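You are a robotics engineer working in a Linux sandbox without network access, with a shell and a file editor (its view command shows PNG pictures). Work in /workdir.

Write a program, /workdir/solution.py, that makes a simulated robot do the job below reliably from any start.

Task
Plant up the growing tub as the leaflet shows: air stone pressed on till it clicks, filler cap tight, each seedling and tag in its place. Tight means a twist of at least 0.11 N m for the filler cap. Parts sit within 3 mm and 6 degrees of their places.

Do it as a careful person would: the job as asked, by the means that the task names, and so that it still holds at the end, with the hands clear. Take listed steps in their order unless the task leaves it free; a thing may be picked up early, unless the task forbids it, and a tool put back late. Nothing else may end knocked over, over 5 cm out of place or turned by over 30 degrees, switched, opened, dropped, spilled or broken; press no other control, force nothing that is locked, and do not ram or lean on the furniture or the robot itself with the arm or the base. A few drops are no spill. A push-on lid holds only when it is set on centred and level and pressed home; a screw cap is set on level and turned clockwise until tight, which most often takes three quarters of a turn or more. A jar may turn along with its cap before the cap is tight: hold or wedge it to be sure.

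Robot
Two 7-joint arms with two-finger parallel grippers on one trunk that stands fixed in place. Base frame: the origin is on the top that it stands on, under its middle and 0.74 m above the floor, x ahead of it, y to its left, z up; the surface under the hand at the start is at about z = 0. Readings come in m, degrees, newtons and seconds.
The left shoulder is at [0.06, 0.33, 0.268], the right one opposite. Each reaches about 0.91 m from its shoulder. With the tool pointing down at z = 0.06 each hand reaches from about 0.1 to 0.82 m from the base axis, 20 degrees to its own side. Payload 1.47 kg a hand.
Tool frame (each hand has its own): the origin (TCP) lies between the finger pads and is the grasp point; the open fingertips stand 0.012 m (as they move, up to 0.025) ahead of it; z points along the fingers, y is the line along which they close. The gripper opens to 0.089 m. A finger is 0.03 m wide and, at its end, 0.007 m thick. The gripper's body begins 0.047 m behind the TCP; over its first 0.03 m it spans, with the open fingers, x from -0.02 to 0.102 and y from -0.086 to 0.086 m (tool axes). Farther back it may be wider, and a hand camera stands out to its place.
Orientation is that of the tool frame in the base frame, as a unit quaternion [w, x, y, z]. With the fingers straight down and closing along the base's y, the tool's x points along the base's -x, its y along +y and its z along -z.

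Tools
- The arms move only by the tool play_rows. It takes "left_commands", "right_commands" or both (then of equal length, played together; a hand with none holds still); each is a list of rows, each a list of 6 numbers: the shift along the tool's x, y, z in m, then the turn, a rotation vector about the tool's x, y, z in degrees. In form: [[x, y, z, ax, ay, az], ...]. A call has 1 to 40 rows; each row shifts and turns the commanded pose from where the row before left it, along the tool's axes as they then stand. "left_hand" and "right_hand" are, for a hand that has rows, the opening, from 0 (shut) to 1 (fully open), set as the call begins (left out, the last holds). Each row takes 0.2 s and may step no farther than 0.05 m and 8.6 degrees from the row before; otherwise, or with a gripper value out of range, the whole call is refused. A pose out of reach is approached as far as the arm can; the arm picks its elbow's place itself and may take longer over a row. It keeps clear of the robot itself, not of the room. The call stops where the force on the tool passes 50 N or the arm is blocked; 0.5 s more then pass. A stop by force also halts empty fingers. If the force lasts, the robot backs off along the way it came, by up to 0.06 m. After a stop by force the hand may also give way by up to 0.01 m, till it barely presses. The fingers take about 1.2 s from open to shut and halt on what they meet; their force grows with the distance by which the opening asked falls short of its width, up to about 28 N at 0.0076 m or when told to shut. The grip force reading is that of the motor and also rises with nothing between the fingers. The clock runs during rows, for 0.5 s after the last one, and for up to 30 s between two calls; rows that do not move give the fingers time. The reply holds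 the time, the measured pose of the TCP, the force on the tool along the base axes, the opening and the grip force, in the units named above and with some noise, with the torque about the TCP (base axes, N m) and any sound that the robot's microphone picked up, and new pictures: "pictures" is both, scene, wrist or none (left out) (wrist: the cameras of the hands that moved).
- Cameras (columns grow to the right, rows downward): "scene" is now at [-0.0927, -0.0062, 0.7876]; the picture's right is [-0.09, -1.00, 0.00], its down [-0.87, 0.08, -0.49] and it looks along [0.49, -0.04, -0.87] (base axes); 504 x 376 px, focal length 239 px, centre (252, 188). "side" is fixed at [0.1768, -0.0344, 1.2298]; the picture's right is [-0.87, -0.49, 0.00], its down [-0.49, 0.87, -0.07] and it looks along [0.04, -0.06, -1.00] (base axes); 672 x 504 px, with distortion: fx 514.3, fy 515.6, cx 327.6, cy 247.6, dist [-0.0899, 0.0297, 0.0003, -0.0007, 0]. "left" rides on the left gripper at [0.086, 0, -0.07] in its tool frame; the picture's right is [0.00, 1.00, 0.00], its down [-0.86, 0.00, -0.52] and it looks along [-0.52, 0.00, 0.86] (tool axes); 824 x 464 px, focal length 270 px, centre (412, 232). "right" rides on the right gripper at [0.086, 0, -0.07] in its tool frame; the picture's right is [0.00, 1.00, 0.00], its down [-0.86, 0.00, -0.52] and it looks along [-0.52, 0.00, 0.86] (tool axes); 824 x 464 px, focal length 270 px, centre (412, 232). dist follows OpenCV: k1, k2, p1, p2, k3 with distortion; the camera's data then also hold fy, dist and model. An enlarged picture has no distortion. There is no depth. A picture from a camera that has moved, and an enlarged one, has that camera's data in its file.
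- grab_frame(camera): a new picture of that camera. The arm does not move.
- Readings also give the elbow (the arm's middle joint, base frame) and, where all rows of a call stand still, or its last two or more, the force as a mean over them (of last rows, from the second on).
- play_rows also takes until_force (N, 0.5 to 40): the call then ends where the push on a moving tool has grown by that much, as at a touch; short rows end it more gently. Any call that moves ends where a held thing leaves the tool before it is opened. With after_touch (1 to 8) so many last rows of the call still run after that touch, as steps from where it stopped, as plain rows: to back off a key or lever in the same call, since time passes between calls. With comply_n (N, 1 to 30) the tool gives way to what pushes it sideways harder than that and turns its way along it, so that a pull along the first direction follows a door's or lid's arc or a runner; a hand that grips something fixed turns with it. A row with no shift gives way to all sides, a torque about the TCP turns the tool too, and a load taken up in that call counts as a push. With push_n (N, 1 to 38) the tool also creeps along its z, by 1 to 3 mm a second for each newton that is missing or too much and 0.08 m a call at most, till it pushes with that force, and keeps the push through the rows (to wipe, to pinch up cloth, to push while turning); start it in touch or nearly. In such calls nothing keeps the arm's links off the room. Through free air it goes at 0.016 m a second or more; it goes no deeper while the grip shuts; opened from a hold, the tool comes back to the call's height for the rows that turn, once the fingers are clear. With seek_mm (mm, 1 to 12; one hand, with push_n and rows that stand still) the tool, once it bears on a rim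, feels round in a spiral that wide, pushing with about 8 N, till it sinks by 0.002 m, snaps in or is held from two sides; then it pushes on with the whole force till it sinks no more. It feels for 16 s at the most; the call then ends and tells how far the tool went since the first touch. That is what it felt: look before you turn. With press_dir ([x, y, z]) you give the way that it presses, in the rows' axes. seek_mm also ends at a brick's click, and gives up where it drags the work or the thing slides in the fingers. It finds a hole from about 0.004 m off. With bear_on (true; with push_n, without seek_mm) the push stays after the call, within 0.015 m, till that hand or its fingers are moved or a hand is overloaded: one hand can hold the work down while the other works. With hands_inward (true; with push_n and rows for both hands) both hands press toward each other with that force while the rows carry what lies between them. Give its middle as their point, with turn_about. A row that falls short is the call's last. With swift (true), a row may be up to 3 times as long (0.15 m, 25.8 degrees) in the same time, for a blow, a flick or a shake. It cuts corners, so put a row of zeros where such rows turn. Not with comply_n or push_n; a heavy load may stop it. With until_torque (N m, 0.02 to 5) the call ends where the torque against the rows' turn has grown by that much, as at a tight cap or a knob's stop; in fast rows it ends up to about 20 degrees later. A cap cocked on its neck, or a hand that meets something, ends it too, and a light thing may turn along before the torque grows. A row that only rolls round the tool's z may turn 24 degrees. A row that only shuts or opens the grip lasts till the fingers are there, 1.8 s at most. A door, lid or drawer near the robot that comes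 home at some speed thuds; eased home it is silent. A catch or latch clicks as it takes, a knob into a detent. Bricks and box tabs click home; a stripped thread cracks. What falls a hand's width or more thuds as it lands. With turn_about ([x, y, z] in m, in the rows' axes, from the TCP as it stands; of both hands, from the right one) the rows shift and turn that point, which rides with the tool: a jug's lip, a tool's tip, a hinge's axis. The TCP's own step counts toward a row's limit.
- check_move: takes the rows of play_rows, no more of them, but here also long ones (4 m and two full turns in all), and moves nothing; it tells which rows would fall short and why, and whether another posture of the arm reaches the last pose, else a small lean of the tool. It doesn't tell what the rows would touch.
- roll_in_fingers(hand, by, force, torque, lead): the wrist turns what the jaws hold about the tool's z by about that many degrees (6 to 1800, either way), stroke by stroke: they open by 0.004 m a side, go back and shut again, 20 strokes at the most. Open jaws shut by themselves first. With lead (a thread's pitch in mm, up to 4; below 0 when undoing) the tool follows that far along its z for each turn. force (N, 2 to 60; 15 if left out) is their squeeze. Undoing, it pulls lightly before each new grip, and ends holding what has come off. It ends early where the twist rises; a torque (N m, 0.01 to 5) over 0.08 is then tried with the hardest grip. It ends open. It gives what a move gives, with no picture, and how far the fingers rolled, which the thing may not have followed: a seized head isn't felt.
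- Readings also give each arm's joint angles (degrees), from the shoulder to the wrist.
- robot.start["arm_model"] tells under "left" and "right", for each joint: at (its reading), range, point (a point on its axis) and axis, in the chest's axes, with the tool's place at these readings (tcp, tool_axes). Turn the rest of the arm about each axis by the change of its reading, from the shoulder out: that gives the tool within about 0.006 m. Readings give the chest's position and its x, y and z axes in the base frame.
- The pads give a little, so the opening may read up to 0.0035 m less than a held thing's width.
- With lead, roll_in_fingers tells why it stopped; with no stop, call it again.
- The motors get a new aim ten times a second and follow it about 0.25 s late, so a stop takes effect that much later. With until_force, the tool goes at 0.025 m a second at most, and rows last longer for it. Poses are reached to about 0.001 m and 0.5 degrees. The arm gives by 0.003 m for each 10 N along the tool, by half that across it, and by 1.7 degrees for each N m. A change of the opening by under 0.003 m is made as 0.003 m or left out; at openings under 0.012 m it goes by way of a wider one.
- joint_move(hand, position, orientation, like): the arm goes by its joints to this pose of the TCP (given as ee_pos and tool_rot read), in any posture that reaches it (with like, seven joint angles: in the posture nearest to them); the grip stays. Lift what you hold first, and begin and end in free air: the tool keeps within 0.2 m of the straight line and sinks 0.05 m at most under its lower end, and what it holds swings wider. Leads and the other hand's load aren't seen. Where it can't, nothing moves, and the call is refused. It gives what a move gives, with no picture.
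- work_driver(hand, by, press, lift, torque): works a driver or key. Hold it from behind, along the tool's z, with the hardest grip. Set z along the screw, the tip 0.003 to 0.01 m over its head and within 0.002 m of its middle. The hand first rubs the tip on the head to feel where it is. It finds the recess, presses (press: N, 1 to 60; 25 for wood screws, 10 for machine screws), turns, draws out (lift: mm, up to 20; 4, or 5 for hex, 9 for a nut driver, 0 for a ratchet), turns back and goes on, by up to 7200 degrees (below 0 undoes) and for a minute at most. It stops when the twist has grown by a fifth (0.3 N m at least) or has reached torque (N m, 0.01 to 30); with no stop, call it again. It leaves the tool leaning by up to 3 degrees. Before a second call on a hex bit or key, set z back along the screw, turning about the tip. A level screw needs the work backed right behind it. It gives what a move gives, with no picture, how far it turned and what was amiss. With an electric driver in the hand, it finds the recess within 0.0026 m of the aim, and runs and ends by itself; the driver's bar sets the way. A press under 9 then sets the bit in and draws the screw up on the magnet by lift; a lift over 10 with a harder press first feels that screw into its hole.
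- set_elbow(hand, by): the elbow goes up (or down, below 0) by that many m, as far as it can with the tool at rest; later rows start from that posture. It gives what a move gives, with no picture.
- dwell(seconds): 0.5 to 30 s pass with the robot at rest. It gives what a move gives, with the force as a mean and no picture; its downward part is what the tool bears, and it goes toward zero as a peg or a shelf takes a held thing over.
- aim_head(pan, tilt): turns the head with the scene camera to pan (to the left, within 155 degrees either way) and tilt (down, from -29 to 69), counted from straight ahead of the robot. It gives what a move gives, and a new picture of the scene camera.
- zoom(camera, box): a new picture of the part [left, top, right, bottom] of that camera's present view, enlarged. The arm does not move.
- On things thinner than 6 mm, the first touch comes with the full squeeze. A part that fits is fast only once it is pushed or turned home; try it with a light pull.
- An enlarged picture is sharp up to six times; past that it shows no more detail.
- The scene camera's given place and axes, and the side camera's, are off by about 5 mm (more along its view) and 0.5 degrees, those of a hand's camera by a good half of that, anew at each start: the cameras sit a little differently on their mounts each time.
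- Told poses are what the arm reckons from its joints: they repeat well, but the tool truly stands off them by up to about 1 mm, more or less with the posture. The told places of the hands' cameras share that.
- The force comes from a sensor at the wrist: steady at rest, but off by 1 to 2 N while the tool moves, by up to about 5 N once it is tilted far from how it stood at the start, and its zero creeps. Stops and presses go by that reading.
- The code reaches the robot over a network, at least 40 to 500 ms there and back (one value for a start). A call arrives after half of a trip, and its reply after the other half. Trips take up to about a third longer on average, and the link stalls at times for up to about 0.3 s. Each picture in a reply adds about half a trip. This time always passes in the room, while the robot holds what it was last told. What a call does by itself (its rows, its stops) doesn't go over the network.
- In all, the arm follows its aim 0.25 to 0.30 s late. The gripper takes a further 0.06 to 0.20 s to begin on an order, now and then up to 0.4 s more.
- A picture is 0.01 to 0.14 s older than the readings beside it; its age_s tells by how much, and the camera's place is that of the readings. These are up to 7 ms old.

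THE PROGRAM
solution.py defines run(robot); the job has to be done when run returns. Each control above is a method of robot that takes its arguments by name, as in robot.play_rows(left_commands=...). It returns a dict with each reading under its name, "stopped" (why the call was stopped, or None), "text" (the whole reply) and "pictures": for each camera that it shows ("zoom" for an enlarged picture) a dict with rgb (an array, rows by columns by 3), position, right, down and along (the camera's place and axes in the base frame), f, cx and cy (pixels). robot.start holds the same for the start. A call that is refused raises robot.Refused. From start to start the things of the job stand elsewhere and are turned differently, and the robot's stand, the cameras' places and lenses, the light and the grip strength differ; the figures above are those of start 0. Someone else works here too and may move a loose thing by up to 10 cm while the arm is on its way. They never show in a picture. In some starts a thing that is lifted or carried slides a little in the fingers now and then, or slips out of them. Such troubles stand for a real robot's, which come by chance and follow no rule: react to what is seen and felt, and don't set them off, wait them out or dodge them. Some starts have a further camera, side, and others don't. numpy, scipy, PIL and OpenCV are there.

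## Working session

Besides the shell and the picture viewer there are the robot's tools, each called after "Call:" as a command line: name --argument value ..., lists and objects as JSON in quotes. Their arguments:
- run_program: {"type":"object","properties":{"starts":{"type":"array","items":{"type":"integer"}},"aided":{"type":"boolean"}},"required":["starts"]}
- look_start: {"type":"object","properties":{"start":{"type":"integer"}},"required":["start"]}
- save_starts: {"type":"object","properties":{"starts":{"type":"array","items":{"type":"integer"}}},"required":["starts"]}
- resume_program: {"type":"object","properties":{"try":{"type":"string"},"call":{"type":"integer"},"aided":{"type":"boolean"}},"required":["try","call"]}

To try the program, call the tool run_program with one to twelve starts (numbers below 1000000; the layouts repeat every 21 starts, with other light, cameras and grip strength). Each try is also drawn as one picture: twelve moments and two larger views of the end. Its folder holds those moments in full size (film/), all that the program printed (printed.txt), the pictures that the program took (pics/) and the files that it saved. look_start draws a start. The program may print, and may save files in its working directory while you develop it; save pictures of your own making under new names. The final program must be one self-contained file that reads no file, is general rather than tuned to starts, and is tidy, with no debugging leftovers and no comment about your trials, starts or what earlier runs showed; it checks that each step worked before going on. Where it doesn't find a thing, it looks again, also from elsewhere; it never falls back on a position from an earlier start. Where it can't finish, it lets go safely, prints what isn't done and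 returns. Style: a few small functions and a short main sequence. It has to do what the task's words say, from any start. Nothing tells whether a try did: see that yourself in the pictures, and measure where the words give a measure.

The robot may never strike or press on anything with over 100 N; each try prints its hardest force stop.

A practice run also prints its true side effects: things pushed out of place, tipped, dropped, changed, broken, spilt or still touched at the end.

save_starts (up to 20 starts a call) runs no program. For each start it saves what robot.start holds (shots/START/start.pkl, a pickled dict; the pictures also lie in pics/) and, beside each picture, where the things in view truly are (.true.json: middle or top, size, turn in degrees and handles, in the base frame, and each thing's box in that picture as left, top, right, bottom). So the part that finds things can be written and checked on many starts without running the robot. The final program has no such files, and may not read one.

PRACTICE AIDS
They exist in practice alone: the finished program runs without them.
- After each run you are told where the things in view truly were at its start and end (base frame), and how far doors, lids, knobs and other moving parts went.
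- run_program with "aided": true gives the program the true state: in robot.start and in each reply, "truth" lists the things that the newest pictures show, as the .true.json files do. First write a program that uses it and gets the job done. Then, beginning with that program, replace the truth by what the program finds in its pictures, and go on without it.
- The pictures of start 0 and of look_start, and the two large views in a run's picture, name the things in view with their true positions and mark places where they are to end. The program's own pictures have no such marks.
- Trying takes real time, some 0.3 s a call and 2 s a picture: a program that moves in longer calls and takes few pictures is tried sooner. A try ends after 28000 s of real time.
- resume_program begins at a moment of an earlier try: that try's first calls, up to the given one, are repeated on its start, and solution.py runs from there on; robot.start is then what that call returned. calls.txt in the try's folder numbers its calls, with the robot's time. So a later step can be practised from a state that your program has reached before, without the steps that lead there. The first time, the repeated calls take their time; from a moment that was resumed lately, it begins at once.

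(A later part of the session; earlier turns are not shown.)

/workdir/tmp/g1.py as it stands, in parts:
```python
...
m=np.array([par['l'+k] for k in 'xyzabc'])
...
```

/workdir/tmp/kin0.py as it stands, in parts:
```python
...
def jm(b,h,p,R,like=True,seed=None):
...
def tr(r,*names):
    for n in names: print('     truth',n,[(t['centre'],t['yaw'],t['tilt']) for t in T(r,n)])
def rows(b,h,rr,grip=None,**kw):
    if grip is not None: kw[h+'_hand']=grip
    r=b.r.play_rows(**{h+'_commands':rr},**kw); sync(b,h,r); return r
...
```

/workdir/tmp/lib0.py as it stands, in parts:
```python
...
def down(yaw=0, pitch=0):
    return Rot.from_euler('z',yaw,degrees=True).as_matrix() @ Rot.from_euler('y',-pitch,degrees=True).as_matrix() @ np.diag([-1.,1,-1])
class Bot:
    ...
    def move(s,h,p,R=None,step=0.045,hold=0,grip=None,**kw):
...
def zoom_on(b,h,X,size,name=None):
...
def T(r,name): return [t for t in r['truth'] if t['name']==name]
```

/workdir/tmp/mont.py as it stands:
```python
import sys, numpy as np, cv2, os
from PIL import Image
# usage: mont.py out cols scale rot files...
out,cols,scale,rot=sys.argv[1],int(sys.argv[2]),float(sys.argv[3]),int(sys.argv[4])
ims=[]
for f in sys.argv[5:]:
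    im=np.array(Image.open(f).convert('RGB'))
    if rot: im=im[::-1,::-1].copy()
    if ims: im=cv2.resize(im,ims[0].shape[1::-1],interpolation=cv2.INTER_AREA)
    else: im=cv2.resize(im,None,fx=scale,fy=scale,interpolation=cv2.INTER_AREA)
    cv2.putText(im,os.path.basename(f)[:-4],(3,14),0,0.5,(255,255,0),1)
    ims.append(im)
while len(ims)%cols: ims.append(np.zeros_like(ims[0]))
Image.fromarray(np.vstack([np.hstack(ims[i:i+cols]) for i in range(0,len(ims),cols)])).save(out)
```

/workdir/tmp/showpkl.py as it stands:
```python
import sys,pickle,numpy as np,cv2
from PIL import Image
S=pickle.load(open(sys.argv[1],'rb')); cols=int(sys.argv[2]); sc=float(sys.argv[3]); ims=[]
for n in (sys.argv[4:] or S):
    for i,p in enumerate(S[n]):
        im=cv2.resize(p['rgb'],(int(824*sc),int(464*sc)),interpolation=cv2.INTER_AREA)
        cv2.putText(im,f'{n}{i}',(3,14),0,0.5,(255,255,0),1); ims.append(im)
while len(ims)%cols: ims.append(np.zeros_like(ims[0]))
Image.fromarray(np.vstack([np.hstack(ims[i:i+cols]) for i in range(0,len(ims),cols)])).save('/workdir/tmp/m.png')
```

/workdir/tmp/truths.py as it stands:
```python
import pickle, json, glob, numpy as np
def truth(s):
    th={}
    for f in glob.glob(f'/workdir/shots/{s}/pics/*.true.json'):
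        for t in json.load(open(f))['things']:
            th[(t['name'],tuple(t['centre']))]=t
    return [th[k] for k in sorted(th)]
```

```bash
cd /workdir; cat tmp/lib0.py tmp/kin0.py > solution.py; cat >> solution.py <<'EOF'
def near(r,name,xy):
    L=T(r,name); t=min(L,key=lambda t:np.hypot(t['centre'][0]-xy[0],t['centre'][1]-xy[1])); return t
def show(r,name,xy):
    try:
        t=near(r,name,xy); print('     truth',name,t['centre'],t['yaw'],t['tilt'],t.get('size'))
    except ValueError: print('     not seen',name)
def run(robot):
    b=Bot(robot); h='left'
    r=rows(b,h,[Z],grip=0)
    for i in range(14):
        r=rows(b,h,[[0,0,0,0,0,3],Z,Z]); tr(r,'filler cap','growing tub')
    r=rows(b,h,[Z],grip=.65); tr(r,'filler cap','growing tub','tub lid')
    b.move(h,b.p[h]+[0,0,.1]); r=jm(b,h,[0.33,0.35,0.45],down(180))
    lid=T(r,'tub lid')[0]; c=np.array([0.3205,-0.0483]); a=np.radians(lid['yaw']); A=np.array([[np.cos(a),-np.sin(a)],[np.sin(a),np.cos(a)]])
    print(lid)
    h='right'; Y=lid['yaw']+360-90
    hole=c+A@[0.066,0.043]; slot=c+A@[0.122,0.043]
    p=np.array([0.322,-0.328])
    jm(b,h,[*p,0.2],down(200)); b.move(h,[*p,0.08],grip=.85); zoom_on(b,h,[*p,.02],.05,'pot')
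    b.move(h,[*p,0.050],hold=1); r=rows(b,h,[Z],grip=0); r=zoom_on(b,h,[*p,.02],.05,'pot'); show(r,'net pot',p)
    b.move(h,[*p,0.2]); r=zoom_on(b,h,[*p,.17],.05,'pot'); show(r,'net pot',p)
    jm(b,h,[*hole,0.2],down(Y)); b.move(h,[*hole,0.15],hold=1); r=zoom_on(b,h,[*hole,.11],.05,'pot'); show(r,'net pot',hole)
    r=rows(b,h,[[0,0,.004,0,0,0]]*15,until_force=3); show(r,'net pot',hole); zoom_on(b,h,[*hole,.09],.05,'pot')
    r=rows(b,h,[Z],grip=.72); show(r,'net pot',hole)
    b.move(h,[*hole,0.15]); r=zoom_on(b,h,[*hole,.09],.05,'pot'); show(r,'net pot',hole);  b.move(h,[*hole,0.22])
    p=np.array([0.314,-0.457]); n='green basil seedling'
    jm(b,h,[*p,0.22],down(180)); b.move(h,[*p,0.12],grip=.8); zoom_on(b,h,[*p,.04],.05,'seed')
    b.move(h,[*p,0.052],hold=1); zoom_on(b,h,[*p,.04],.05,'seed')
    for g in (.5,.42,.39,.36,.33):
        r=rows(b,h,[Z,Z],grip=g); show(r,n,p)
    r=zoom_on(b,h,[*p,.04],.05,'seed')
    b.move(h,[*p,0.22]); r=zoom_on(b,h,[*p,.2],.05,'seed'); show(r,n,p)
    jm(b,h,[*hole,0.22],down(Y)); b.move(h,[*hole,0.165],hold=1); r=zoom_on(b,h,[*hole,.125],.05,'seed'); show(r,n,hole)
    r=rows(b,h,[[0,0,.004,0,0,0]]*15,until_force=2); show(r,n,hole); zoom_on(b,h,[*hole,.1],.05,'seed')
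    r=rows(b,h,[Z],grip=.6); show(r,n,hole); show(r,'net pot',hole); zoom_on(b,h,[*hole,.1],.05,'seed')
    b.move(h,[*hole,0.19]); r=zoom_on(b,h,[*hole,.1],.05,'seed'); show(r,n,hole); b.move(h,[*hole,0.24])
    p=np.array([0.454,-0.289]); n='experiment tag'
    jm(b,h,[*p,0.22],down(-88+180)); b.move(h,[*p,0.13],grip=.3); zoom_on(b,h,[*p,.06],.05,'tag')
    b.move(h,[*p,0.085],hold=1); r=rows(b,h,[Z],grip=0); r=zoom_on(b,h,[*p,.06],.05,'tag'); show(r,n,p)
    b.move(h,[*p,0.14],step=.01);b.move(h,[*p,0.24]); r=zoom_on(b,h,[*p,.2],.05,'tag'); show(r,n,p)
    jm(b,h,[*slot,0.24],down(lid['yaw']+180)); b.move(h,[*slot,0.188],hold=1); r=zoom_on(b,h,[*slot,.12],.05,'tag'); show(r,n,slot)
    r=rows(b,h,[[0,0,.004,0,0,0]]*15,until_force=2); show(r,n,slot); zoom_on(b,h,[*slot,.11],.05,'tag')
    r=rows(b,h,[Z],grip=.2); show(r,n,slot)
    b.move(h,[*slot,0.22]); r=zoom_on(b,h,[*slot,.11],.08,'tag'); show(r,n,slot)
EOF
```

```text
(no output)
```

Call:
resume_program --try "runs/009_start0" --call 66 --aided true

```text
start 0: the program ran to its end; ended at 307 s after 75 calls; force stops 0; side effects: none; picture: runs/010_start0/film.png
truly, at the start (base frame, m): growing tub middle [0.328, -0.049, 0.043], turned -99.0 degrees; tub lid middle [0.361, 0.358, 0.02], turned -96.0 degrees; green basil seedling middle [0.132, -0.205, 0.039], turned -134.0 degrees; control tag middle [0.458, -0.385, 0.046], turned -88.0 degrees; net pot middle [0.322, -0.328, 0.018], turned -133.0 degrees; green basil seedling middle [0.314, -0.457, 0.039], turned 106.0 degrees; experiment tag middle [0.454, -0.289, 0.046], turned -88.0 degrees; net pot middle [0.406, -0.521, 0.018], turned -78.0 degrees; purple basil seedling middle [0.527, -0.29, 0.039], turned 132.0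 degrees; control tag middle [0.456, -0.337, 0.046], turned -88.0 degrees; net pot middle [0.584, -0.404, 0.018], turned 109.0 degrees; purple basil seedling middle [0.217, -0.289, 0.039], turned -162.0 degrees; experiment tag middle [0.46, -0.433, 0.046], turned -88.0 degrees; air stone middle [0.124, 0.02, 0.015], turned 170.0 degrees; filler cap middle [0.213, 0.353, 0.009], turned -175.0 degrees; tub leaflet middle [0.593, -0.021, 0.133], turned -93.0 degrees
truly, at the end (base frame, m): growing tub middle [0.328, -0.051, 0.043], turned -108.0 degrees; tub lid middle [0.32, -0.049, 0.095], turned -108.0 degrees; net pot middle [0.138, -0.503, 0.018], turned -137.0 degrees; green basil seedling middle [0.132, -0.205, 0.039], turned -134.0 degrees; control tag middle [0.458, -0.386, 0.046], turned -88.0 degrees; net pot middle [0.339, -0.124, 0.081], turned -165.0 degrees; green basil seedling middle [0.34, -0.124, 0.105], turned 86.0 degrees; experiment tag middle [0.321, -0.178, 0.123], turned -108.0 degrees; net pot middle [0.406, -0.521, 0.018], turned -78.0 degrees; purple basil seedling middle [0.527, -0.29, 0.039], turned 132.0 degrees; control tag middle [0.456, -0.338, 0.046], turned -88.0 degrees; net pot middle [0.584, -0.404, 0.018], turned 109.0 degrees; purple basil seedling middle [0.217, -0.289, 0.039], turned -162.0 degrees; experiment tag middle [0.46, -0.434, 0.046], turned -88.0 degrees; filler cap middle [0.32, -0.049, 0.109], turned 7.0 degrees; tag holder middle [0.457, -0.362, 0.013], turned -88.0 degrees
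.3] T [-0.06, 0.08, 0.01] gap 0.0531 gf 0.0 t 284.4 stop None | 
     truth green basil seedling [0.34, -0.125, 0.105] 85.0 0 [0.035, 0.035, 0.078]
     truth net pot [0.339, -0.125, 0.081] -165.0 0 [0.052, 0.049, 0.036]
right to [ 0.3397 -0.1247  0.19  ] at [0.3402, -0.1252, 0.1905] stop None F [0.7, 0.3, 0.2] gap 0.0531 gf 0.1 t 285.7
     truth green basil seedling [0.34, -0.125, 0.105] 85.0 0 [0.035, 0.035, 0.078]
right to [ 0.3397 -0.1247  0.24  ] at [0.3401, -0.1253, 0.2408] stop None F [0.8, 0.4, -0.2] gap 0.0531 gf 0.1 t 287.1
jm right [ 0.454 -0.289  0.22 ] at [0.4543, -0.2887, 0.22] dt 2.4 None like [  6. -13.  -0. 132.  -0.  61.  94.] got [6.0, -13.2, 0.0, 132.2, 0.0, 61.3, 94.1] fkerr [-0.4  0.2 -0. ]
right to [ 0.454 -0.289  0.13 ] at [0.4543, -0.2883, 0.13] stop None F [0.4, 0.1, -0.4] gap 0.0265 gf 0.0 t 290.6
right to [ 0.454 -0.289  0.085] at [0.453, -0.2883, 0.0851] stop None F [0.6, 0.3, -0.3] gap 0.0265 gf 0.2 t 291.9
   right at [0.4541, -0.289, 0.0845] F [0.1, 1.6, -0.1] T [0.0, 0.13, 0.01] gap 0.0023 gf 24.2 t 294.2 stop None | 
     truth experiment tag [0.454, -0.29, 0.046] -88.0 0 [0.03, 0.002, 0.068]
right to [ 0.454 -0.289  0.14 ] at [0.4544, -0.2892, 0.1398] stop None F [0.9, 0.3, -0.2] gap 0.0023 gf 24.3 t 296.4
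right to [ 0.454 -0.289  0.24 ] at [0.4537, -0.2892, 0.2399] stop None F [0.8, 0.2, -0.4] gap 0.0023 gf 24.5 t 297.6
     truth experiment tag [0.454, -0.29, 0.202] -88.0 0 [0.03, 0.002, 0.068]
jm right [ 0.3214 -0.1777  0.24  ] at [0.3213, -0.1777, 0.24] dt 2.1 None like [ 30. -34.  -0. 146.  -0.  68. 139.] got [32.4, -34.2, -1.9, 145.7, -1.1, 68.4, 139.9] fkerr [-0.  -0.2 -0.2]
right to [ 0.3214 -0.1777  0.188 ] at [0.3216, -0.1778, 0.1876] stop None F [0.7, 0.0, -0.4] gap 0.0023 gf 24.6 t 301.0
     truth experiment tag [0.322, -0.178, 0.149] -109.0 0 [0.03, 0.002, 0.068]
   right at [0.322, -0.1774, 0.1617] F [0.5, 0.4, 0.6] T [-0.07, 0.12, 0.01] gap 0.0023 gf 24.5 t 303.6 stop stopped in row 9 (right hand): the force on the tool changed by as muc | 
     truth experiment tag [0.322, -0.178, 0.123] -109.0 0 [0.03, 0.002, 0.068]
   right at [0.322, -0.1774, 0.1617] F [0.8, 0.4, -0.3] T [-0.06, 0.12, 0.01] gap 0.0179 gf 0.1 t 305.1 stop None | 
     truth experiment tag [0.321, -0.178, 0.123] -108.0 2 [0.03, 0.002, 0.068]
right to [ 0.3214 -0.1777  0.22  ] at [0.3207, -0.1776, 0.2198] stop None F [0.8, 0.1, -0.5] gap 0.0179 gf 0.2 t 306.2
     truth experiment tag [0.321, -0.178, 0.123] -108.0 2 [0.03, 0.002, 0.068]
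```

```bash
cd /workdir; cut -c1-200 runs/010_start0/printed.txt | head -110; python tmp/showpkl.py runs/010_start0/shots.pkl 4 0.45
```

```text
   left at [0.3209, -0.0489, 0.1277] F [0.4, 0.0, 0.5] T [-0.02, 0.05, 0.0] gap 0.04 gf 27.1 t 216.7 stop None | 
   left at [0.3209, -0.0488, 0.1277] F [0.1, -0.2, 0.3] T [0.03, 0.02, 0.02] gap 0.04 gf 27.9 t 218.0 stop None | 
     truth filler cap [([0.321, -0.049, 0.109], 44.0, 0)]
     truth growing tub [([0.328, -0.049, 0.043], -99.0, 0)]
   left at [0.3209, -0.0488, 0.1276] F [0.3, -0.1, 0.3] T [0.01, 0.04, 0.04] gap 0.04 gf 27.4 t 219.3 stop None | 
     truth filler cap [([0.321, -0.049, 0.109], 41.0, 0)]
     truth growing tub [([0.328, -0.049, 0.043], -99.0, 0)]
   left at [0.3209, -0.0488, 0.1276] F [0.2, -0.1, 0.5] T [0.02, 0.02, 0.07] gap 0.04 gf 27.2 t 220.6 stop None | 
     truth filler cap [([0.321, -0.049, 0.109], 38.0, 0)]
     truth growing tub [([0.328, -0.049, 0.043], -99.0, 0)]
   left at [0.3209, -0.0488, 0.1276] F [0.2, -0.2, 0.3] T [0.05, 0.02, 0.07] gap 0.04 gf 26.7 t 221.9 stop None | 
     truth filler cap [([0.321, -0.049, 0.109], 35.0, 0)]
     truth growing tub [([0.328, -0.049, 0.043], -99.0, 0)]
   left at [0.3206, -0.0484, 0.1276] F [-0.6, 0.2, 0.6] T [0.26, 0.05, 0.1] gap 0.04 gf 26.9 t 223.2 stop None | 
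     truth filler cap [([0.32, -0.049, 0.109], 32.0, 0)]
     truth growing tub [([0.328, -0.049, 0.043], -99.0, 0)]
   left at [0.3211, -0.0485, 0.1275] F [0.3, -0.1, 0.2] T [0.06, 0.06, 0.13] gap 0.04 gf 27.4 t 224.5 stop None | 
     truth filler cap [([0.321, -0.049, 0.109], 29.0, 0)]
     truth growing tub [([0.328, -0.049, 0.043], -99.0, 0)]
   left at [0.321, -0.0483, 0.1275] F [-1.6, -0.9, 0.1] T [0.15, 0.01, 0.17] gap 0.04 gf 26.7 t 225.8 stop None | 
     truth filler cap [([0.321, -0.049, 0.109], 26.0, 0)]
     truth growing tub [([0.328, -0.049, 0.043], -99.0, 0)]
   left at [0.3209, -0.0486, 0.1275] F [-0.8, -0.3, 0.2] T [0.06, 0.01, 0.16] gap 0.04 gf 26.6 t 227.1 stop None | 
     truth filler cap [([0.321, -0.049, 0.109], 23.0, 0)]
     truth growing tub [([0.328, -0.049, 0.043], -99.0, 0)]
   left at [0.3205, -0.048, 0.1278] F [-0.9, 0.1, 0.4] T [0.07, 0.04, 0.18] gap 0.04 gf 26.5 t 228.4 stop None | 
     truth filler cap [([0.32, -0.048, 0.11], 20.0, 0)]
     truth growing tub [([0.328, -0.049, 0.043], -99.0, 0)]
   left at [0.3208, -0.0481, 0.1275] F [-0.3, 0.3, 0.1] T [0.05, 0.03, 0.17] gap 0.04 gf 27.1 t 229.7 stop None | 
     truth filler cap [([0.321, -0.049, 0.109], 17.0, 0)]
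     truth growing tub [([0.328, -0.049, 0.043], -99.0, 0)]
   left at [0.3215, -0.048, 0.1275] F [1.3, 1.4, 0.1] T [0.03, -0.04, 0.35] gap 0.04 gf 26.9 t 231.0 stop None | 
     truth filler cap [([0.321, -0.049, 0.109], 15.0, 0)]
     truth growing tub [([0.329, -0.05, 0.043], -100.0, 0)]
   left at [0.3206, -0.0485, 0.1277] F [-0.5, -0.2, 0.2] T [0.1, -0.01, 0.39] gap 0.04 gf 27.0 t 232.3 stop None | 
     truth filler cap [([0.32, -0.049, 0.109], 12.0, 0)]
     truth growing tub [([0.328, -0.05, 0.043], -103.0, 0)]
   left at [0.3208, -0.0484, 0.1275] F [0.5, -0.1, -0.1] T [-0.01, 0.01, 0.51] gap 0.04 gf 26.8 t 233.6 stop None | 
     truth filler cap [([0.321, -0.049, 0.109], 10.0, 0)]
     truth growing tub [([0.328, -0.05, 0.043], -105.0, 0)]
   left at [0.3205, -0.048, 0.1277] F [0.1, 0.0, 0.1] T [0.03, 0.06, 0.39] gap 0.0396 gf 27.3 t 234.9 stop None | 
     truth filler cap [([0.32, -0.048, 0.109], 7.0, 0)]
     truth growing tub [([0.328, -0.051, 0.043], -108.0, 0)]
   left at [0.3211, -0.0484, 0.1287] F [0.3, -0.1, 0.0] T [0.02, 0.04, 0.0] gap 0.058 gf 0.1 t 236.2 stop None | 
     truth filler cap [([0.321, -0.049, 0.109], 7.0, 0)]
     truth growing tub [([0.328, -0.051, 0.043], -108.0, 0)]
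     truth tub lid [([0.321, -0.049, 0.095], -109.0, 0)]
left to [ 0.3211 -0.0484  0.2287] at [0.3213, -0.0481, 0.228] stop None F [0.1, -0.2, -0.2] gap 0.058 gf 0.1 t 237.8
jm left [0.33 0.35 0.45] at [0.3302, 0.3501, 0.45] dt 4.1 None like [ -4. -34.  -0. 110.   0. 104.  -4.] got [-3.9, -33.9, -0.3, 110.3, 0.0, 103.6, -4.2] fkerr [-0.  -0.  -0.2]
{'name': 'tub lid', 'centre': [0.321, -0.049, 0.095], 'size': [0.29, 0.18, 0.04], 'yaw': -109.0, 'tilt': 0, 'foot_top_z': [0.075, 0.115]}
jm right [ 0.322 -0.328  0.2  ] at [0.322, -0.328, 0.2] dt 2.4 None like [  0. -42.  -0. 157.  -0.  65. -20.] got [0.7, -42.1, -0.2, 157.0, -0.2, 65.0, -19.3] fkerr [0.1 0.1 0.2]
right to [ 0.322 -0.328  0.08 ] at [0.3218, -0.3278, 0.0803] stop None F [0.7, 0.2, 0.3] gap 0.0759 gf 0.1 t 245.6
right to [ 0.322 -0.328  0.05 ] at [0.3221, -0.3279, 0.0503] stop None F [0.4, 0.2, 0.1] gap 0.0759 gf 0.0 t 246.9
   right at [0.322, -0.3279, 0.0507] F [0.4, 0.2, 0.8] T [-0.03, 0.07, 0.0] gap 0.0488 gf 24.7 t 249.2 stop None | 
     truth net pot [0.322, -0.328, 0.018] -133.0 0 [0.052, 0.049, 0.036]
right to [ 0.322 -0.328  0.2  ] at [0.3221, -0.328, 0.1996] stop None F [0.6, 0.2, 0.1] gap 0.0488 gf 24.8 t 250.9
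     truth net pot [0.322, -0.328, 0.167] -133.0 0 [0.052, 0.049, 0.036]
jm right [ 0.3397 -0.1247  0.2   ] at [0.3394, -0.1245, 0.1996] dt 2.6 None like [ 36. -22.  -0. 144.  -0.  59.  55.] got [34.8, -22.2, 1.4, 143.6, 0.6, 58.5, 54.7] fkerr [0.3 0.  0.7]
right to [ 0.3397 -0.1247  0.15  ] at [0.3396, -0.1247, 0.1498] stop None F [0.6, 0.2, 0.1] gap 0.0483 gf 22.9 t 254.8
     truth net pot [0.34, -0.125, 0.117] -167.0 0 [0.052, 0.049, 0.036]
   right at [0.3396, -0.1244, 0.1129] F [0.9, 0.0, -0.2] T [-0.03, 0.1, 0.0] gap 0.0481 gf 22.0 t 257.9 stop stopped in row 11 (right hand): the force on the tool changed by as mu | 
     truth net pot [0.34, -0.124, 0.081] -166.0 0 [0.052, 0.049, 0.036]
   right at [0.3397, -0.1242, 0.1131] F [0.8, 0.3, 0.1] T [-0.01, 0.09, 0.01] gap 0.0644 gf 0.1 t 259.4 stop None | 
     truth net pot [0.34, -0.124, 0.081] -165.0 0 [0.052, 0.049, 0.036]
right to [ 0.3397 -0.1247  0.15  ] at [0.3389, -0.126, 0.1499] stop None F [0.7, 0.1, 0.2] gap 0.0644 gf 0.1 t 260.3
     truth net pot [0.339, -0.125, 0.081] -165.0 0 [0.052, 0.049, 0.036]
right to [ 0.3397 -0.1247  0.22  ] at [0.3402, -0.1256, 0.2203] stop None F [0.6, 0.4, 0.1] gap 0.0644 gf 0.0 t 261.7
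jm right [ 0.314 -0.457  0.22 ] at [0.314, -0.4572, 0.2203] dt 2.4 None like [-27. -38.  -0. 151.  -0.  66. -27.] got [-26.5, -37.8, -0.1, 151.2, -0.1, 66.4, -26.4] fkerr [-0.3  0.1  0.2]
right to [ 0.314 -0.457  0.12 ] at [0.3139, -0.4569, 0.1202] stop None F [0.8, 0.2, -0.3] gap 0.0713 gf 0.0 t 265.5
right to [ 0.314 -0.457  0.052] at [0.3134, -0.4564, 0.0522] stop None F [0.3, 0.2, -0.2] gap 0.0713 gf 0.0 t 267.0
   right at [0.3136, -0.4567, 0.0523] F [0.7, 0.6, -0.1] T [-0.08, 0.11, 0.02] gap 0.0444 gf 0.1 t 268.9 stop None | 
     truth green basil seedling [0.314, -0.457, 0.039] 106.0 0 [0.035, 0.035, 0.078]
   right at [0.3136, -0.4567, 0.0522] F [0.8, 0.4, -0.3] T [-0.06, 0.12, 0.01] gap 0.0373 gf 0.1 t 270.4 stop None | 
     truth green basil seedling [0.314, -0.457, 0.039] 106.0 0 [0.035, 0.035, 0.078]
   right at [0.3136, -0.4567, 0.0522] F [0.5, 0.5, -0.1] T [-0.08, 0.07, 0.01] gap 0.0345 gf 0.0 t 271.5 stop None | 
     truth green basil seedling [0.314, -0.457, 0.039] 106.0 0 [0.035, 0.035, 0.078]
   right at [0.3136, -0.4567, 0.0523] F [0.5, 0.5, 0.1] T [-0.06, 0.08, 0.01] gap 0.0336 gf 27.0 t 272.6 stop None | 
     truth green basil seedling [0.314, -0.457, 0.039] 106.0 0 [0.035, 0.035, 0.078]
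   right at [0.3136, -0.4567, 0.0523] F [0.6, 0.4, -0.1] T [-0.05, 0.08, 0.01] gap 0.0336 gf 17.1 t 273.7 stop None | 
     truth green basil seedling [0.314, -0.457, 0.039] 106.0 0 [0.035, 0.035, 0.078]
right to [ 0.314 -0.457  0.22 ] at [0.3138, -0.4568, 0.2196] stop None F [0.4, 0.3, -0.2] gap 0.0336 gf 17.4 t 275.4
     truth green basil seedling [0.314, -0.457, 0.207] 106.0 0 [0.035, 0.035, 0.078]
jm right [ 0.3397 -0.1247  0.22  ] at [0.3393, -0.1247, 0.2205] dt 2.8 None like [ 36. -23.  -0. 141.  -0.  62.  55.] got [34.6, -23.6, 1.6, 141.3, 0.7, 62.1, 54.5] fkerr [0.1 0.4 0. ]
right to [ 0.3397 -0.1247  0.165 ] at [0.3398, -0.1248, 0.1652] stop None F [0.7, 0.3, -0.4] gap 0.0336 gf 17.6 t 279.5
     truth green basil seedling [0.34, -0.125, 0.152] 87.0 0 [0.035, 0.035, 0.078]
   right at [0.3393, -0.1242, 0.1234] F [0.5, 0.0, 0.6] T [-0.04, 0.08, 0.0] gap 0.0336 gf 11.2 t 282.9 stop stopped in row 12 (right hand): the force on the tool changed by as mu | 
     truth green basil seedling [0.34, -0.125, 0.111] 87.0 0 [0.035, 0.035, 0.078]
   right at [0.3392, -0.1242, 0.1233] F [0.5, 0.4, -0.3] T [-0.06, 0.08, 0.01] gap 0.0531 gf 0.0 t 284.4 stop None | 
     truth green basil seedling [0.34, -0.125, 0.105] 85.0 0 [0.035, 0.035, 0.078]
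     truth net pot [0.339, -0.125, 0.081] -165.0 0 [0.052, 0.049, 0.036]
right to [ 0.3397 -0.1247  0.19  ] at [0.3402, -0.1252, 0.1905] stop None F [0.7, 0.3, 0.2] gap 0.0531 gf 0.1 t 285.7
     truth green basil seedling [0.34, -0.125, 0.105] 85.0 0 [0.035, 0.035, 0.078]
right to [ 0.3397 -0.1247  0.24  ] at [0.3401, -0.1253, 0.2408] stop None F [0.8, 0.4, -0.2] gap 0.0531 gf 0.1 t 287.1
jm right [ 0.454 -0.289  0.22 ] at [0.4543, -0.2887, 0.22] dt 2.4 None like [  6. -13.  -0. 132.  -0.  61.  94.] got [6.0, -13.2, 0.0, 132.2, 0.0, 61.3, 94.1] fkerr [-0.4  0.2 -0. ]
right to [ 0.454 -0.289  0.13 ] at [0.4543, -0.2883, 0.13] stop None F [0.4, 0.1, -0.4] gap 0.0265 gf 0.0 t 290.6
right to [ 0.454 -0.289  0.085] at [0.453, -0.2883, 0.0851] stop None F [0.6, 0.3, -0.3] gap 0.0265 gf 0.2 t 291.9
   right at [0.4541, -0.289, 0.0845] F [0.1, 1.6, -0.1] T [0.0, 0.13, 0.01] gap 0.0023 gf 24.2 t 294.2 stop None | 
     truth experiment tag [0.454, -0.29, 0.046] -88.0 0 [0.03, 0.002, 0.068]
right to [ 0.454 -0.289  0.14 ] at [0.4544, -0.2892, 0.1398] stop None F [0.9, 0.3, -0.2] gap 0.0023 gf 24.3 t 296.4
right to [ 0.454 -0.289  0.24 ] at [0.4537, -0.2892, 0.2399] stop None F [0.8, 0.2, -0.4] gap 0.0023 gf 24.5 t 297.6
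     truth experiment tag [0.454, -0.29, 0.202] -88.0 0 [0.03, 0.002, 0.068]
jm right [ 0.3214 -0.1777  0.24  ] at [0.3213, -0.1777, 0.24] dt 2.1 None like [ 30. -34.  -0. 146.  -0.  68. 139.] got [32.4, -34.2, -1.9, 145.7, -1.1, 68.4, 139.9] fkerr [-0.  -0.2 -0.2]
right to [ 0.3214 -0.1777  0.188 ] at [0.3216, -0.1778, 0.1876] stop None F [0.7, 0.0, -0.4] gap 0.0023 gf 24.6 t 301.0
     truth experiment tag [0.322, -0.178, 0.149] -109.0 0 [0.03, 0.002, 0.068]
   right at [0.322, -0.1774, 0.1617] F [0.5, 0.4, 0.6] T [-0.07, 0.12, 0.01] gap 0.0023 gf 24.5 t 303.6 stop stopped in row 9 (right hand): the force on the tool changed by as muc | 
     truth experiment tag [0.322, -0.178, 0.123] -109.0 0 [0.03, 0.002, 0.068]
   right at [0.322, -0.1774, 0.1617] F [0.8, 0.4, -0.3] T [-0.06, 0.12, 0.01] gap 0.0179 gf 0.1 t 305.1 stop None | 
     truth experiment tag [0.321, -0.178, 0.123] -108.0 2 [0.03, 0.002, 0.068]
right to [ 0.3214 -0.1777  0.22  ] at [0.3207, -0.1776, 0.2198] stop None F [0.8, 0.1, -0.5] gap 0.0179 gf 0.2 t 306.2
     truth experiment tag [0.321, -0.178, 0.123] -108.0 2 [0.03, 0.002, 0.068]
```

View /workdir/tmp/m.png

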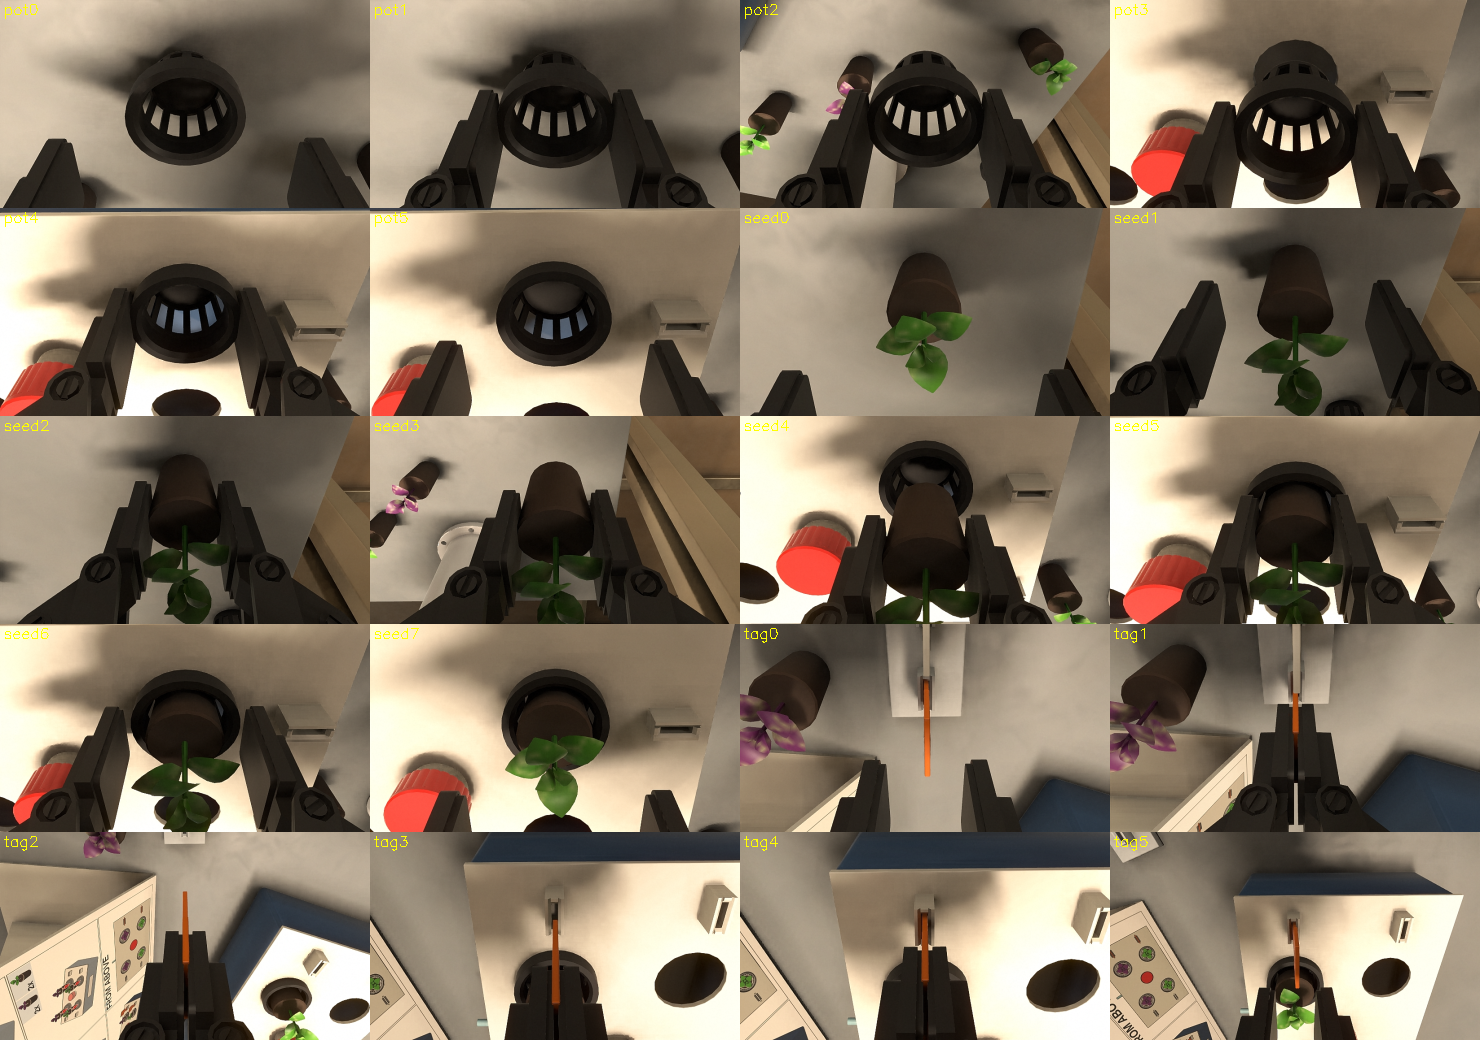

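```bash
cd /workdir; cat tmp/g1.py | head -60; cat > tmp/o1.py <<'EOF'
import sys; sys.path.insert(0,'/workdir/tmp')
import pickle, numpy as np, cv2
from PIL import Image
from truths import truth
ims=[]
for s in range(21):
    st=pickle.load(open(f'/workdir/shots/{s}/start.pkl','rb'))
    v=st['pictures']['right']
    X,Y=np.meshgrid(np.arange(0.8,0.1,-.004),np.arange(0.3,-1.1,-.004),indexing='ij')
    d=np.dstack([X,Y,0*X])-v['position']; z=d@v['along']
    u=(v['cx']+v['f']*(d@v['right'])/z).astype('f'); w=(v['cy']+v['f']*(d@v['down'])/z).astype('f')
    im=cv2.remap(v['rgb'],u,w,1); cv2.putText(im,str(s),(3,14),0,.5,(255,255,0),1); ims.append(im)
    L=[t for t in truth(s) if 'leaflet' in t['name']]
    print(s,st['left_ee_pos'],st['right_ee_pos'],[(t['centre'],t['yaw'],t['size'],t['tilt']) for t in L], sorted(set(t['name'] for t in truth(s))-{'growing tub','tub lid','green basil seedling','purple basil seedling','net pot','control tag','experiment tag','air stone','filler cap','tub leaflet','tag holder'}))
while len(ims)%4: ims.append(ims[0]*0)
Image.fromarray(np.vstack([np.hstack(ims[i:i+4]) for i in range(0,len(ims),4)])).save('/workdir/tmp/m.png')
st=pickle.load(open(f'/workdir/shots/0/start.pkl','rb')); print(st['arm_model']['right']); print(st.keys())
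EOF
python tmp/o1.py
```

```text
import sys; sys.path.insert(0,'tmp')
from fit0 import *
S=pickle.load(open('runs/006_start0/shots.pkl','rb'))
def lid(p):
    pl=lambda P:place(P,p['X'],p['Y'],p['yaw'])
    return [(pl(rect(p['A'],p['B'],p['zp'])),'lum',1)]+[(pl(ring(p['hr'],p['zp'],i*p['hx'],j*p['hy'])),'lum',-1) for i in(1,-1) for j in(1,-1)]+neck(p)
def neck(p): return [(place(ring(p['nr'],p['zn']),p['X'],p['Y'],0),'lum',-1)]
def tub(p): return [(place(np.vstack([rect(p['TA'],p['TB'],p['zt']),rect(p['TA'],p['TB'],0)]),p['TX'],p['TY'],p['Tyaw']),'blue',1)]+boss(p)
def boss(p): return [(place(np.vstack([ring(p['br'],p['zb']),ring(p['br'],p['zb0'])]),p['TX'],p['TY'],0),'blue',-1)]
par=dict(X=.361,Y=.358,yaw=-96,A=.145,B=.09,zp=.012,hr=.022,hx=.066,hy=.043,nr=.012,zn=.04,TA=.145,TB=.09,zt=.085,TX=.320,TY=-.048,Tyaw=-99,br=.01,zb=.018,zb0=.003)
items=[(v,lid) for v in S['lid']]
par=bundle(items,par,['X','Y','yaw','zp','hr','hx','hy','lx','ly','lz'],reaches=(15,8,4))
items+=[(v,neck) for v in S['neck']]
par=bundle(items,par,['X','Y','yaw','A','B','zp','hr','hx','hy','nr','lx','ly','lz'],reaches=(20,12,6,3))
items2=[(v,tub) for v in S['tub']]+[(v,boss) for v in S['boss']]
par=bundle(items2,par,['TX','TY','Tyaw','br','zb'],reaches=(30,15,8,4))
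par=bundle(items+items2,par,['X','Y','yaw','A','B','zp','hr','hx','hy','nr','zn','lx','ly','lz','la','lb','lc','TX','TY','Tyaw','br','zb','zb0','TA','TB'],reaches=(6,3,3),draw=.5)
print({k:round(float(v),5) for k,v in par.items()})
pickle.dump(par,open('tmp/par_l.pkl','wb'))
par.update(zn=.04,zp=.0128,zb=.018,zb0=.006,lz=2,hx=.066,hy=.043)
def stone(p): return [(place(np.vstack([ring(p['sr'],p['sz']),ring(p['sr'],0)]),p['SX'],p['SY'],0),'blue',1)]
def cap(p): return [(place(np.vstack([ring(p['cr'],p['cz']),ring(p['cr'],0)]),p['CX'],p['CY'],0),'red',1)]
par.update(sr=.0145,sz=.03,SX=.124,SY=.02,cr=.02,cz=.018,CX=.213,CY=.353)
items3=[(v,stone) for v in S['stone']]+[(v,cap) for v in S['cap']]
par=bundle(items+items2+items3,par,['X','Y','yaw','A','B','zp','hr','nr','lx','ly','lz','la','lb','lc','TX','TY','Tyaw','br','zb','zb0','TA','TB','SX','SY','sr','sz','CX','CY','cr'],reaches=(30,20,12,6,3,3))
print({k:round(float(v),5) for k,v in par.items()})
pickle.dump(par,open('tmp/par_l.pkl','wb'))
m=np.array([par['l'+k] for k in 'xyzabc'])
# slot sections
ims=[]
for z in (0.0128,0.026,0.028):
    row=[]
    for v in S['slot']:
        c=place(np.array([[-.121,.043,0]]),par['X'],par['Y'],par['yaw'])[0]
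        im=ortho(v,c,par['yaw'],z,(.02,.02),.0001,m)
        for k in range(0,400,50): im[k,::4]=(255,0,0); im[::4,k]=(255,0,0)
        row.append(im)
    ims.append(np.hstack(row))
Image.fromarray(np.vstack(ims)).save('tmp/m.png')
0 [0.4911, -0.0169, 0.3358] [0.3959, -0.3914, 0.359] [([0.593, -0.021, 0.133], -93.0, [0.42, 0.193, 0.265], 0)] []
1 [0.4566, -0.0732, 0.2359] [0.0684, -0.7304, 0.3179] [] []
2 [0.4624, 0.0147, 0.2997] [0.4118, -0.4189, 0.293] [] []
3 [0.3884, -0.0522, 0.2781] [0.0683, -0.7302, 0.2891] [] []
4 [0.4103, 0.2132, 0.326] [0.3537, -0.1698, 0.3261] [] []
5 [0.3882, -0.0532, 0.3242] [0.067, -0.624, 0.3508] [] []
6 [0.3862, 0.0646, 0.3277] [0.3639, -0.2856, 0.3595] [] []
7 [0.4612, -0.0295, 0.3059] [0.0683, -0.7304, 0.3642] [] []
8 [0.463, -0.0005, 0.3251] [0.0661, -0.624, 0.3091] [] []
9 [0.3868, -0.0604, 0.2999] [0.1529, -0.6087, 0.3216] [] []
10 [0.4627, -0.016, 0.2609] [0.3932, -0.4232, 0.346] [] []
11 [0.4573, -0.0738, 0.2351] [0.0683, -0.7306, 0.3051] [] []
12 [0.3894, -0.0369, 0.2854] [0.0684, -0.7305, 0.2788] [] []
13 [0.4626, -0.0101, 0.3511] [0.43, -0.5052, 0.325] [] []
14 [0.3896, -0.037, 0.2997] [0.0684, -0.7304, 0.348] [] []
15 [0.463, -0.002, 0.3023] [0.3439, -0.4404, 0.3646] [] []
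16 [0.3728, 0.1192, 0.3518] [0.4034, -0.2264, 0.3259] [] []
17 [0.3808, 0.0924, 0.3584] [0.4103, -0.3325, 0.3114] [] []
18 [0.3717, 0.1227, 0.3363] [0.4052, -0.2229, 0.2796] [] []
19 [0.463, -0.0035, 0.2925] [0.0681, -0.7304, 0.3026] [] []
20 [0.4223, 0.1894, 0.3094] [0.4006, -0.2313, 0.2784] [] []
{'at': [-57.57, -33.45, 33.4, 119.69, 17.77, 89.26, 151.0], 'range': [[-175.0, 175.0], [-116.0, 118.0], [-175.0, 175.0], [-3.0, 181.0], [-175.0, 175.0], [-95.0, 178.0], [-175.0, 175.0]], 'point': [[0.06, -0.33, 0.0], [0.06, -0.33, 0.0], [-0.0266, -0.1937, 0.2445], [0.0174, -0.2091, 0.2687], [0.3292, -0.355, 0.3379], [0.3292, -0.355, 0.3379], [0.3957, -0.3916, 0.2408]], 'axis': [[0.0, 0.0, 1.0], [0.844, 0.5363, 0.0], [-0.2956, 0.4652, 0.8344], [0.4583, 0.8354, -0.3034], [0.8746, -0.4847, -0.0135], [0.4847, 0.8747, 0.0019], [0.0004, 0.0019, -1.0]], 'slides': [False, False, False, False, False, False, False], 'tcp': [0.3958, -0.3914, 0.091], 'tool_axes': [[-1.0, -0.0001, -0.0004], [-0.0001, 1.0, 0.0019], [0.0004, 0.0019, -1.0]]}
dict_keys(['stopped', 'text', 't', 'left_ee_pos', 'left_tool_rot', 'left_contact_force', 'left_ft_torque', 'left_finger_gap', 'left_grip_force', 'left_joint angles', 'left_elbow', 'right_ee_pos', 'right_tool_rot', 'right_contact_force', 'right_ft_torque', 'right_finger_gap', 'right_grip_force', 'right_joint angles', 'right_elbow', 'chest position', 'chest axes', 'head pan, tilt', 'pictures', 'arm_model'])
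```

View /workdir/tmp/m.png

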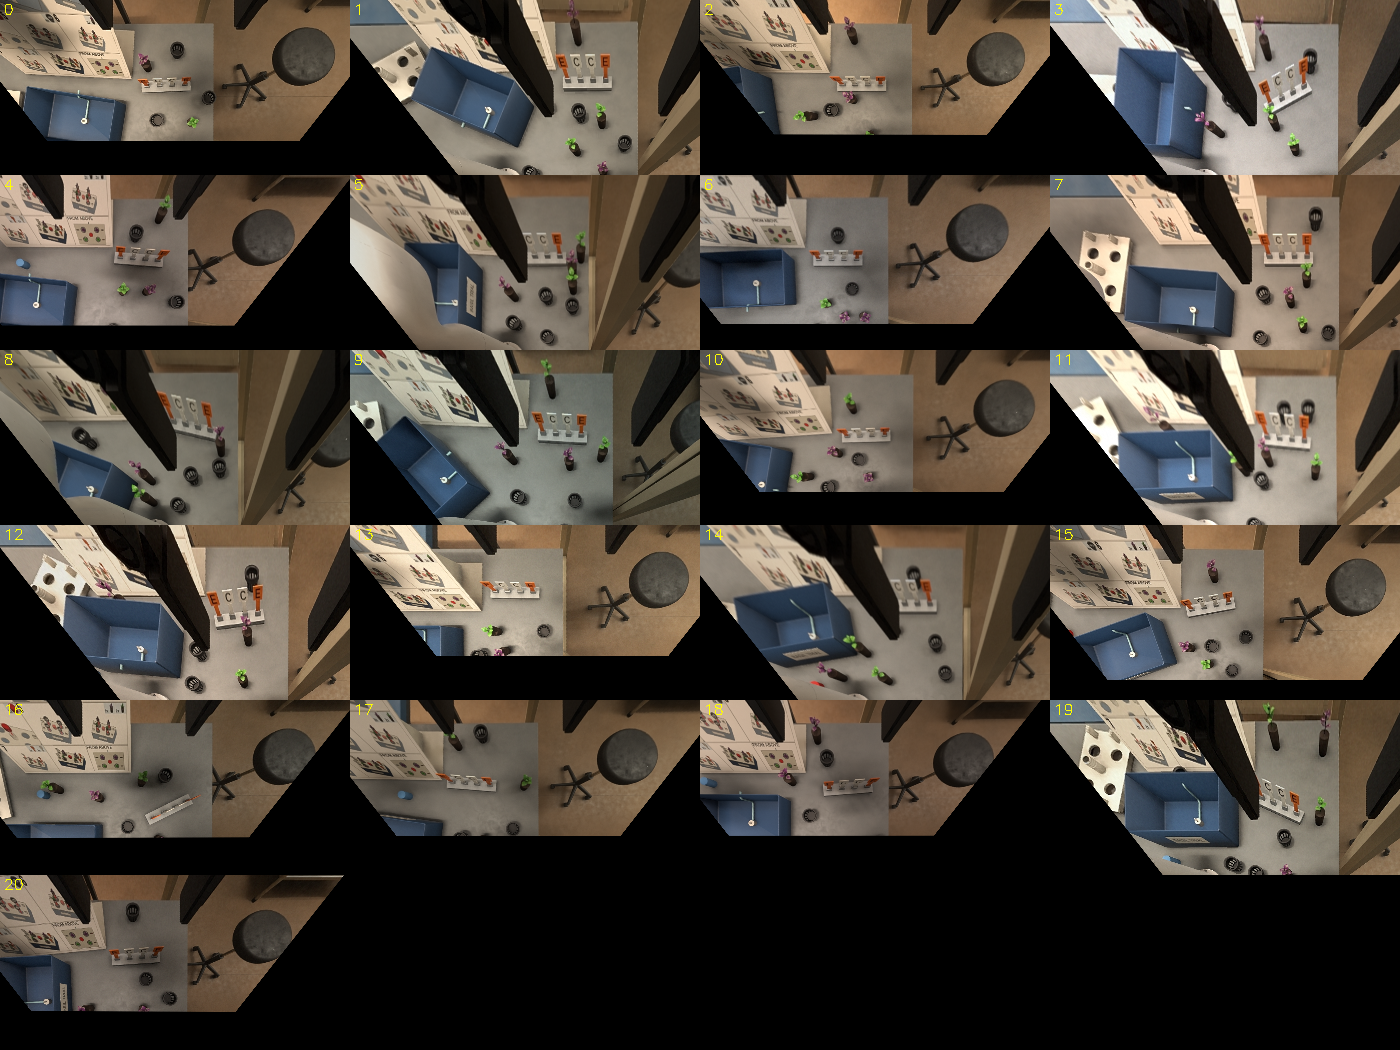

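```bash
cd /workdir; python tmp/mont.py tmp/m.png 3 1 0 shots/7/pics/*scene.png shots/19/pics/*scene.png shots/1/pics/*scene.png shots/3/pics/*scene.png shots/11/pics/*scene.png shots/12/pics/*scene.png; ls shots/7/pics; python - <<'EOF'
import pickle,numpy as np
for s in range(21):
    st=pickle.load(open(f'/workdir/shots/{s}/start.pkl','rb'))
    print(s,np.round(st['pictures']['scene']['position'],2),np.round(st['left_joint angles']),np.round(st['right_joint angles']),st['chest position'], list(st['pictures']), st['pictures']['left']['f'],st['pictures']['right']['f'])
print(st['pictures']['left'].keys())
EOF
```

```text
000_left.json
000_left.png
000_left.true.json
000_right.json
000_right.png
000_right.true.json
000_scene.json
000_scene.png
000_scene.true.json
000_side.json
000_side.png
000_side.true.json
0 [-0.09 -0.01  0.79] [  29.   16.   12.   80.   -3.   85. -139.] [-58. -33.  33. 120.  18.  89. 151.] [-0.0, 0.0, 0.2682] ['scene', 'right', 'left', 'side'] 270.3 270.3
1 [ 1.09 -0.57  0.89] [  36.   18.   11.   92.   -4.   70. -132.] [-80. -16.  -8. 118.  -2.  77.  93.] [0.0001, 0.0001, 0.2681] ['scene', 'right', 'left', 'side'] 270.3 270.3
2 [1.05 0.03 0.87] [  26.    6.   13.   98.   -2.   76. -141.] [-61. -30.  38. 128.  18.  77. 149.] [0.0, 0.0, 0.268] ['scene', 'right', 'left', 'side'] 270.3 270.3
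3 [ 0.88 -0.25  1.03] [  45.    5.    5.  103.   -0.   72. -130.] [-88. -15.  -1. 122.  -0.  72.  92.] [-0.0, 0.0001, 0.2679] ['scene', 'right', 'left', 'side'] 270.3 270.3
4 [0.2  1.31 0.95] [  37.  -22.  -16.  122.   -6.   80. -156.] [  37.  -28.   -6.  127.   -3.   81. -148.] [-0.0001, 0.0001, 0.2681] ['scene', 'right', 'left', 'side'] 270.3 270.3
5 [ 1.05 -0.3   0.92] [  45.    5.    4.   95.   -0.   80. -130.] [-80. -36.  -6. 128.  -3.  87.  95.] [-0.0, 0.0, 0.268] ['scene', 'right', 'left', 'side'] 270.3 270.3
6 [-0.1   0.01  0.78] [  40.  -11.   -1.  113.   -0.   79. -141.] [-54. -48.  38. 123.  27.  97. 157.] [0.0, 0.0001, 0.2678] ['scene', 'right', 'left', 'side'] 270.3 270.3
7 [1.05 0.12 0.76] [  35.   12.    8.   89.   -2.   79. -137.] [-79. -15.  -8. 110.  -2.  85.  93.] [-0.0001, 0.0, 0.2681] ['scene', 'right', 'left', 'side'] 270.3 270.3
8 [ 1.   -0.02  0.9 ] [  25.    9.   16.   91.   -2.   81. -139.] [-85. -37.  -3. 136.  -2.  81.  93.] [0.0001, 0.0001, 0.268] ['scene', 'right', 'left', 'side'] 270.3 270.3
9 [ 1.03 -0.7   0.8 ] [  45.    6.    6.   98.   -1.   76. -130.] [-65. -36.  -5. 134.  -3.  83. 111.] [0.0001, -0.0, 0.2678] ['scene', 'right', 'left', 'side'] 270.3 270.3
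10 [-0.1   0.    0.78] [  30.   11.   12.   98.   -2.   71. -138.] [-61. -32.  33. 121.  17.  87. 147.] [-0.0, -0.0, 0.268] ['scene', 'right', 'left', 'side'] 270.3 270.3
11 [ 1.3  -0.74  1.07] [  36.   19.   11.   92.   -4.   69. -132.] [-80. -15.  -8. 120.  -2.  75.  93.] [-0.0, 0.0001, 0.2677] ['scene', 'right', 'left', 'side'] 270.3 270.3
12 [-0.1  -0.03  0.79] [  36.    3.   12.  104.   -1.   73. -132.] [-87. -15.  -1. 124.  -0.  71.  92.] [0.0, 0.0001, 0.2679] ['scene', 'right', 'left', 'side'] 270.3 270.3
13 [0.99 0.31 0.8 ] [  31.   10.   10.   84.   -2.   86. -138.] [-72. -18.  40. 115.  12.  80. 144.] [-0.0, 0.0001, 0.268] ['scene', 'right', 'left', 'side'] 270.3 270.3
14 [ 1.05 -0.27  0.87] [  44.    3.    4.  102.   -0.   75. -132.] [-84. -15.  -4. 113.  -1.  82.  92.] [-0.0003, 0.0001, 0.2679] ['scene', 'right', 'left', 'side'] 270.3 270.3
15 [ 1.06 -0.33  1.3 ] [  30.    9.   10.   94.   -2.   77. -139.] [-55. -37.  23. 124.  14.  91. 143.] [0.0, 0.0, 0.2678] ['scene', 'right', 'left', 'side'] 270.3 270.3
16 [0.69 0.73 0.83] [  61.  -21.  -22.  116.   -8.   84. -139.] [  66.  -31.  -37.  123.  -18.   83. -145.] [-0.0001, -0.0001, 0.2679] ['scene', 'right', 'left', 'side'] 270.3 270.3
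17 [0.96 0.03 1.04] [  48.  -15.  -10.  111.   -3.   84. -141.] [-53. -35.  40. 126.  22.  83. 158.] [-0.0001, 0.0002, 0.268] ['scene', 'right', 'left', 'side'] 270.3 270.3
18 [-0.1   0.01  0.79] [  61.  -22.  -22.  119.   -8.   82. -138.] [  36.  -24.  -16.  130.   -7.   72. -156.] [-0.0, 0.0, 0.268] ['scene', 'right', 'left', 'side'] 270.3 270.3
19 [ 0.9  -0.58  1.05] [  28.    9.   13.   96.   -2.   76. -139.] [-89. -15.  -0. 120.  -0.  75.  91.] [-0.0001, 0.0, 0.268] ['scene', 'right', 'left', 'side'] 270.3 270.3
20 [-0.1   0.01  0.78] [  39.  -18.  -15.  121.   -5.   76. -154.] [  34.  -25.  -15.  132.   -7.   73. -158.] [0.0001, -0.0001, 0.2678] ['scene', 'right', 'left', 'side'] 270.3 270.3
dict_keys(['position', 'right', 'down', 'along', 'f', 'cx', 'cy', 'age_s', 'rgb'])
```

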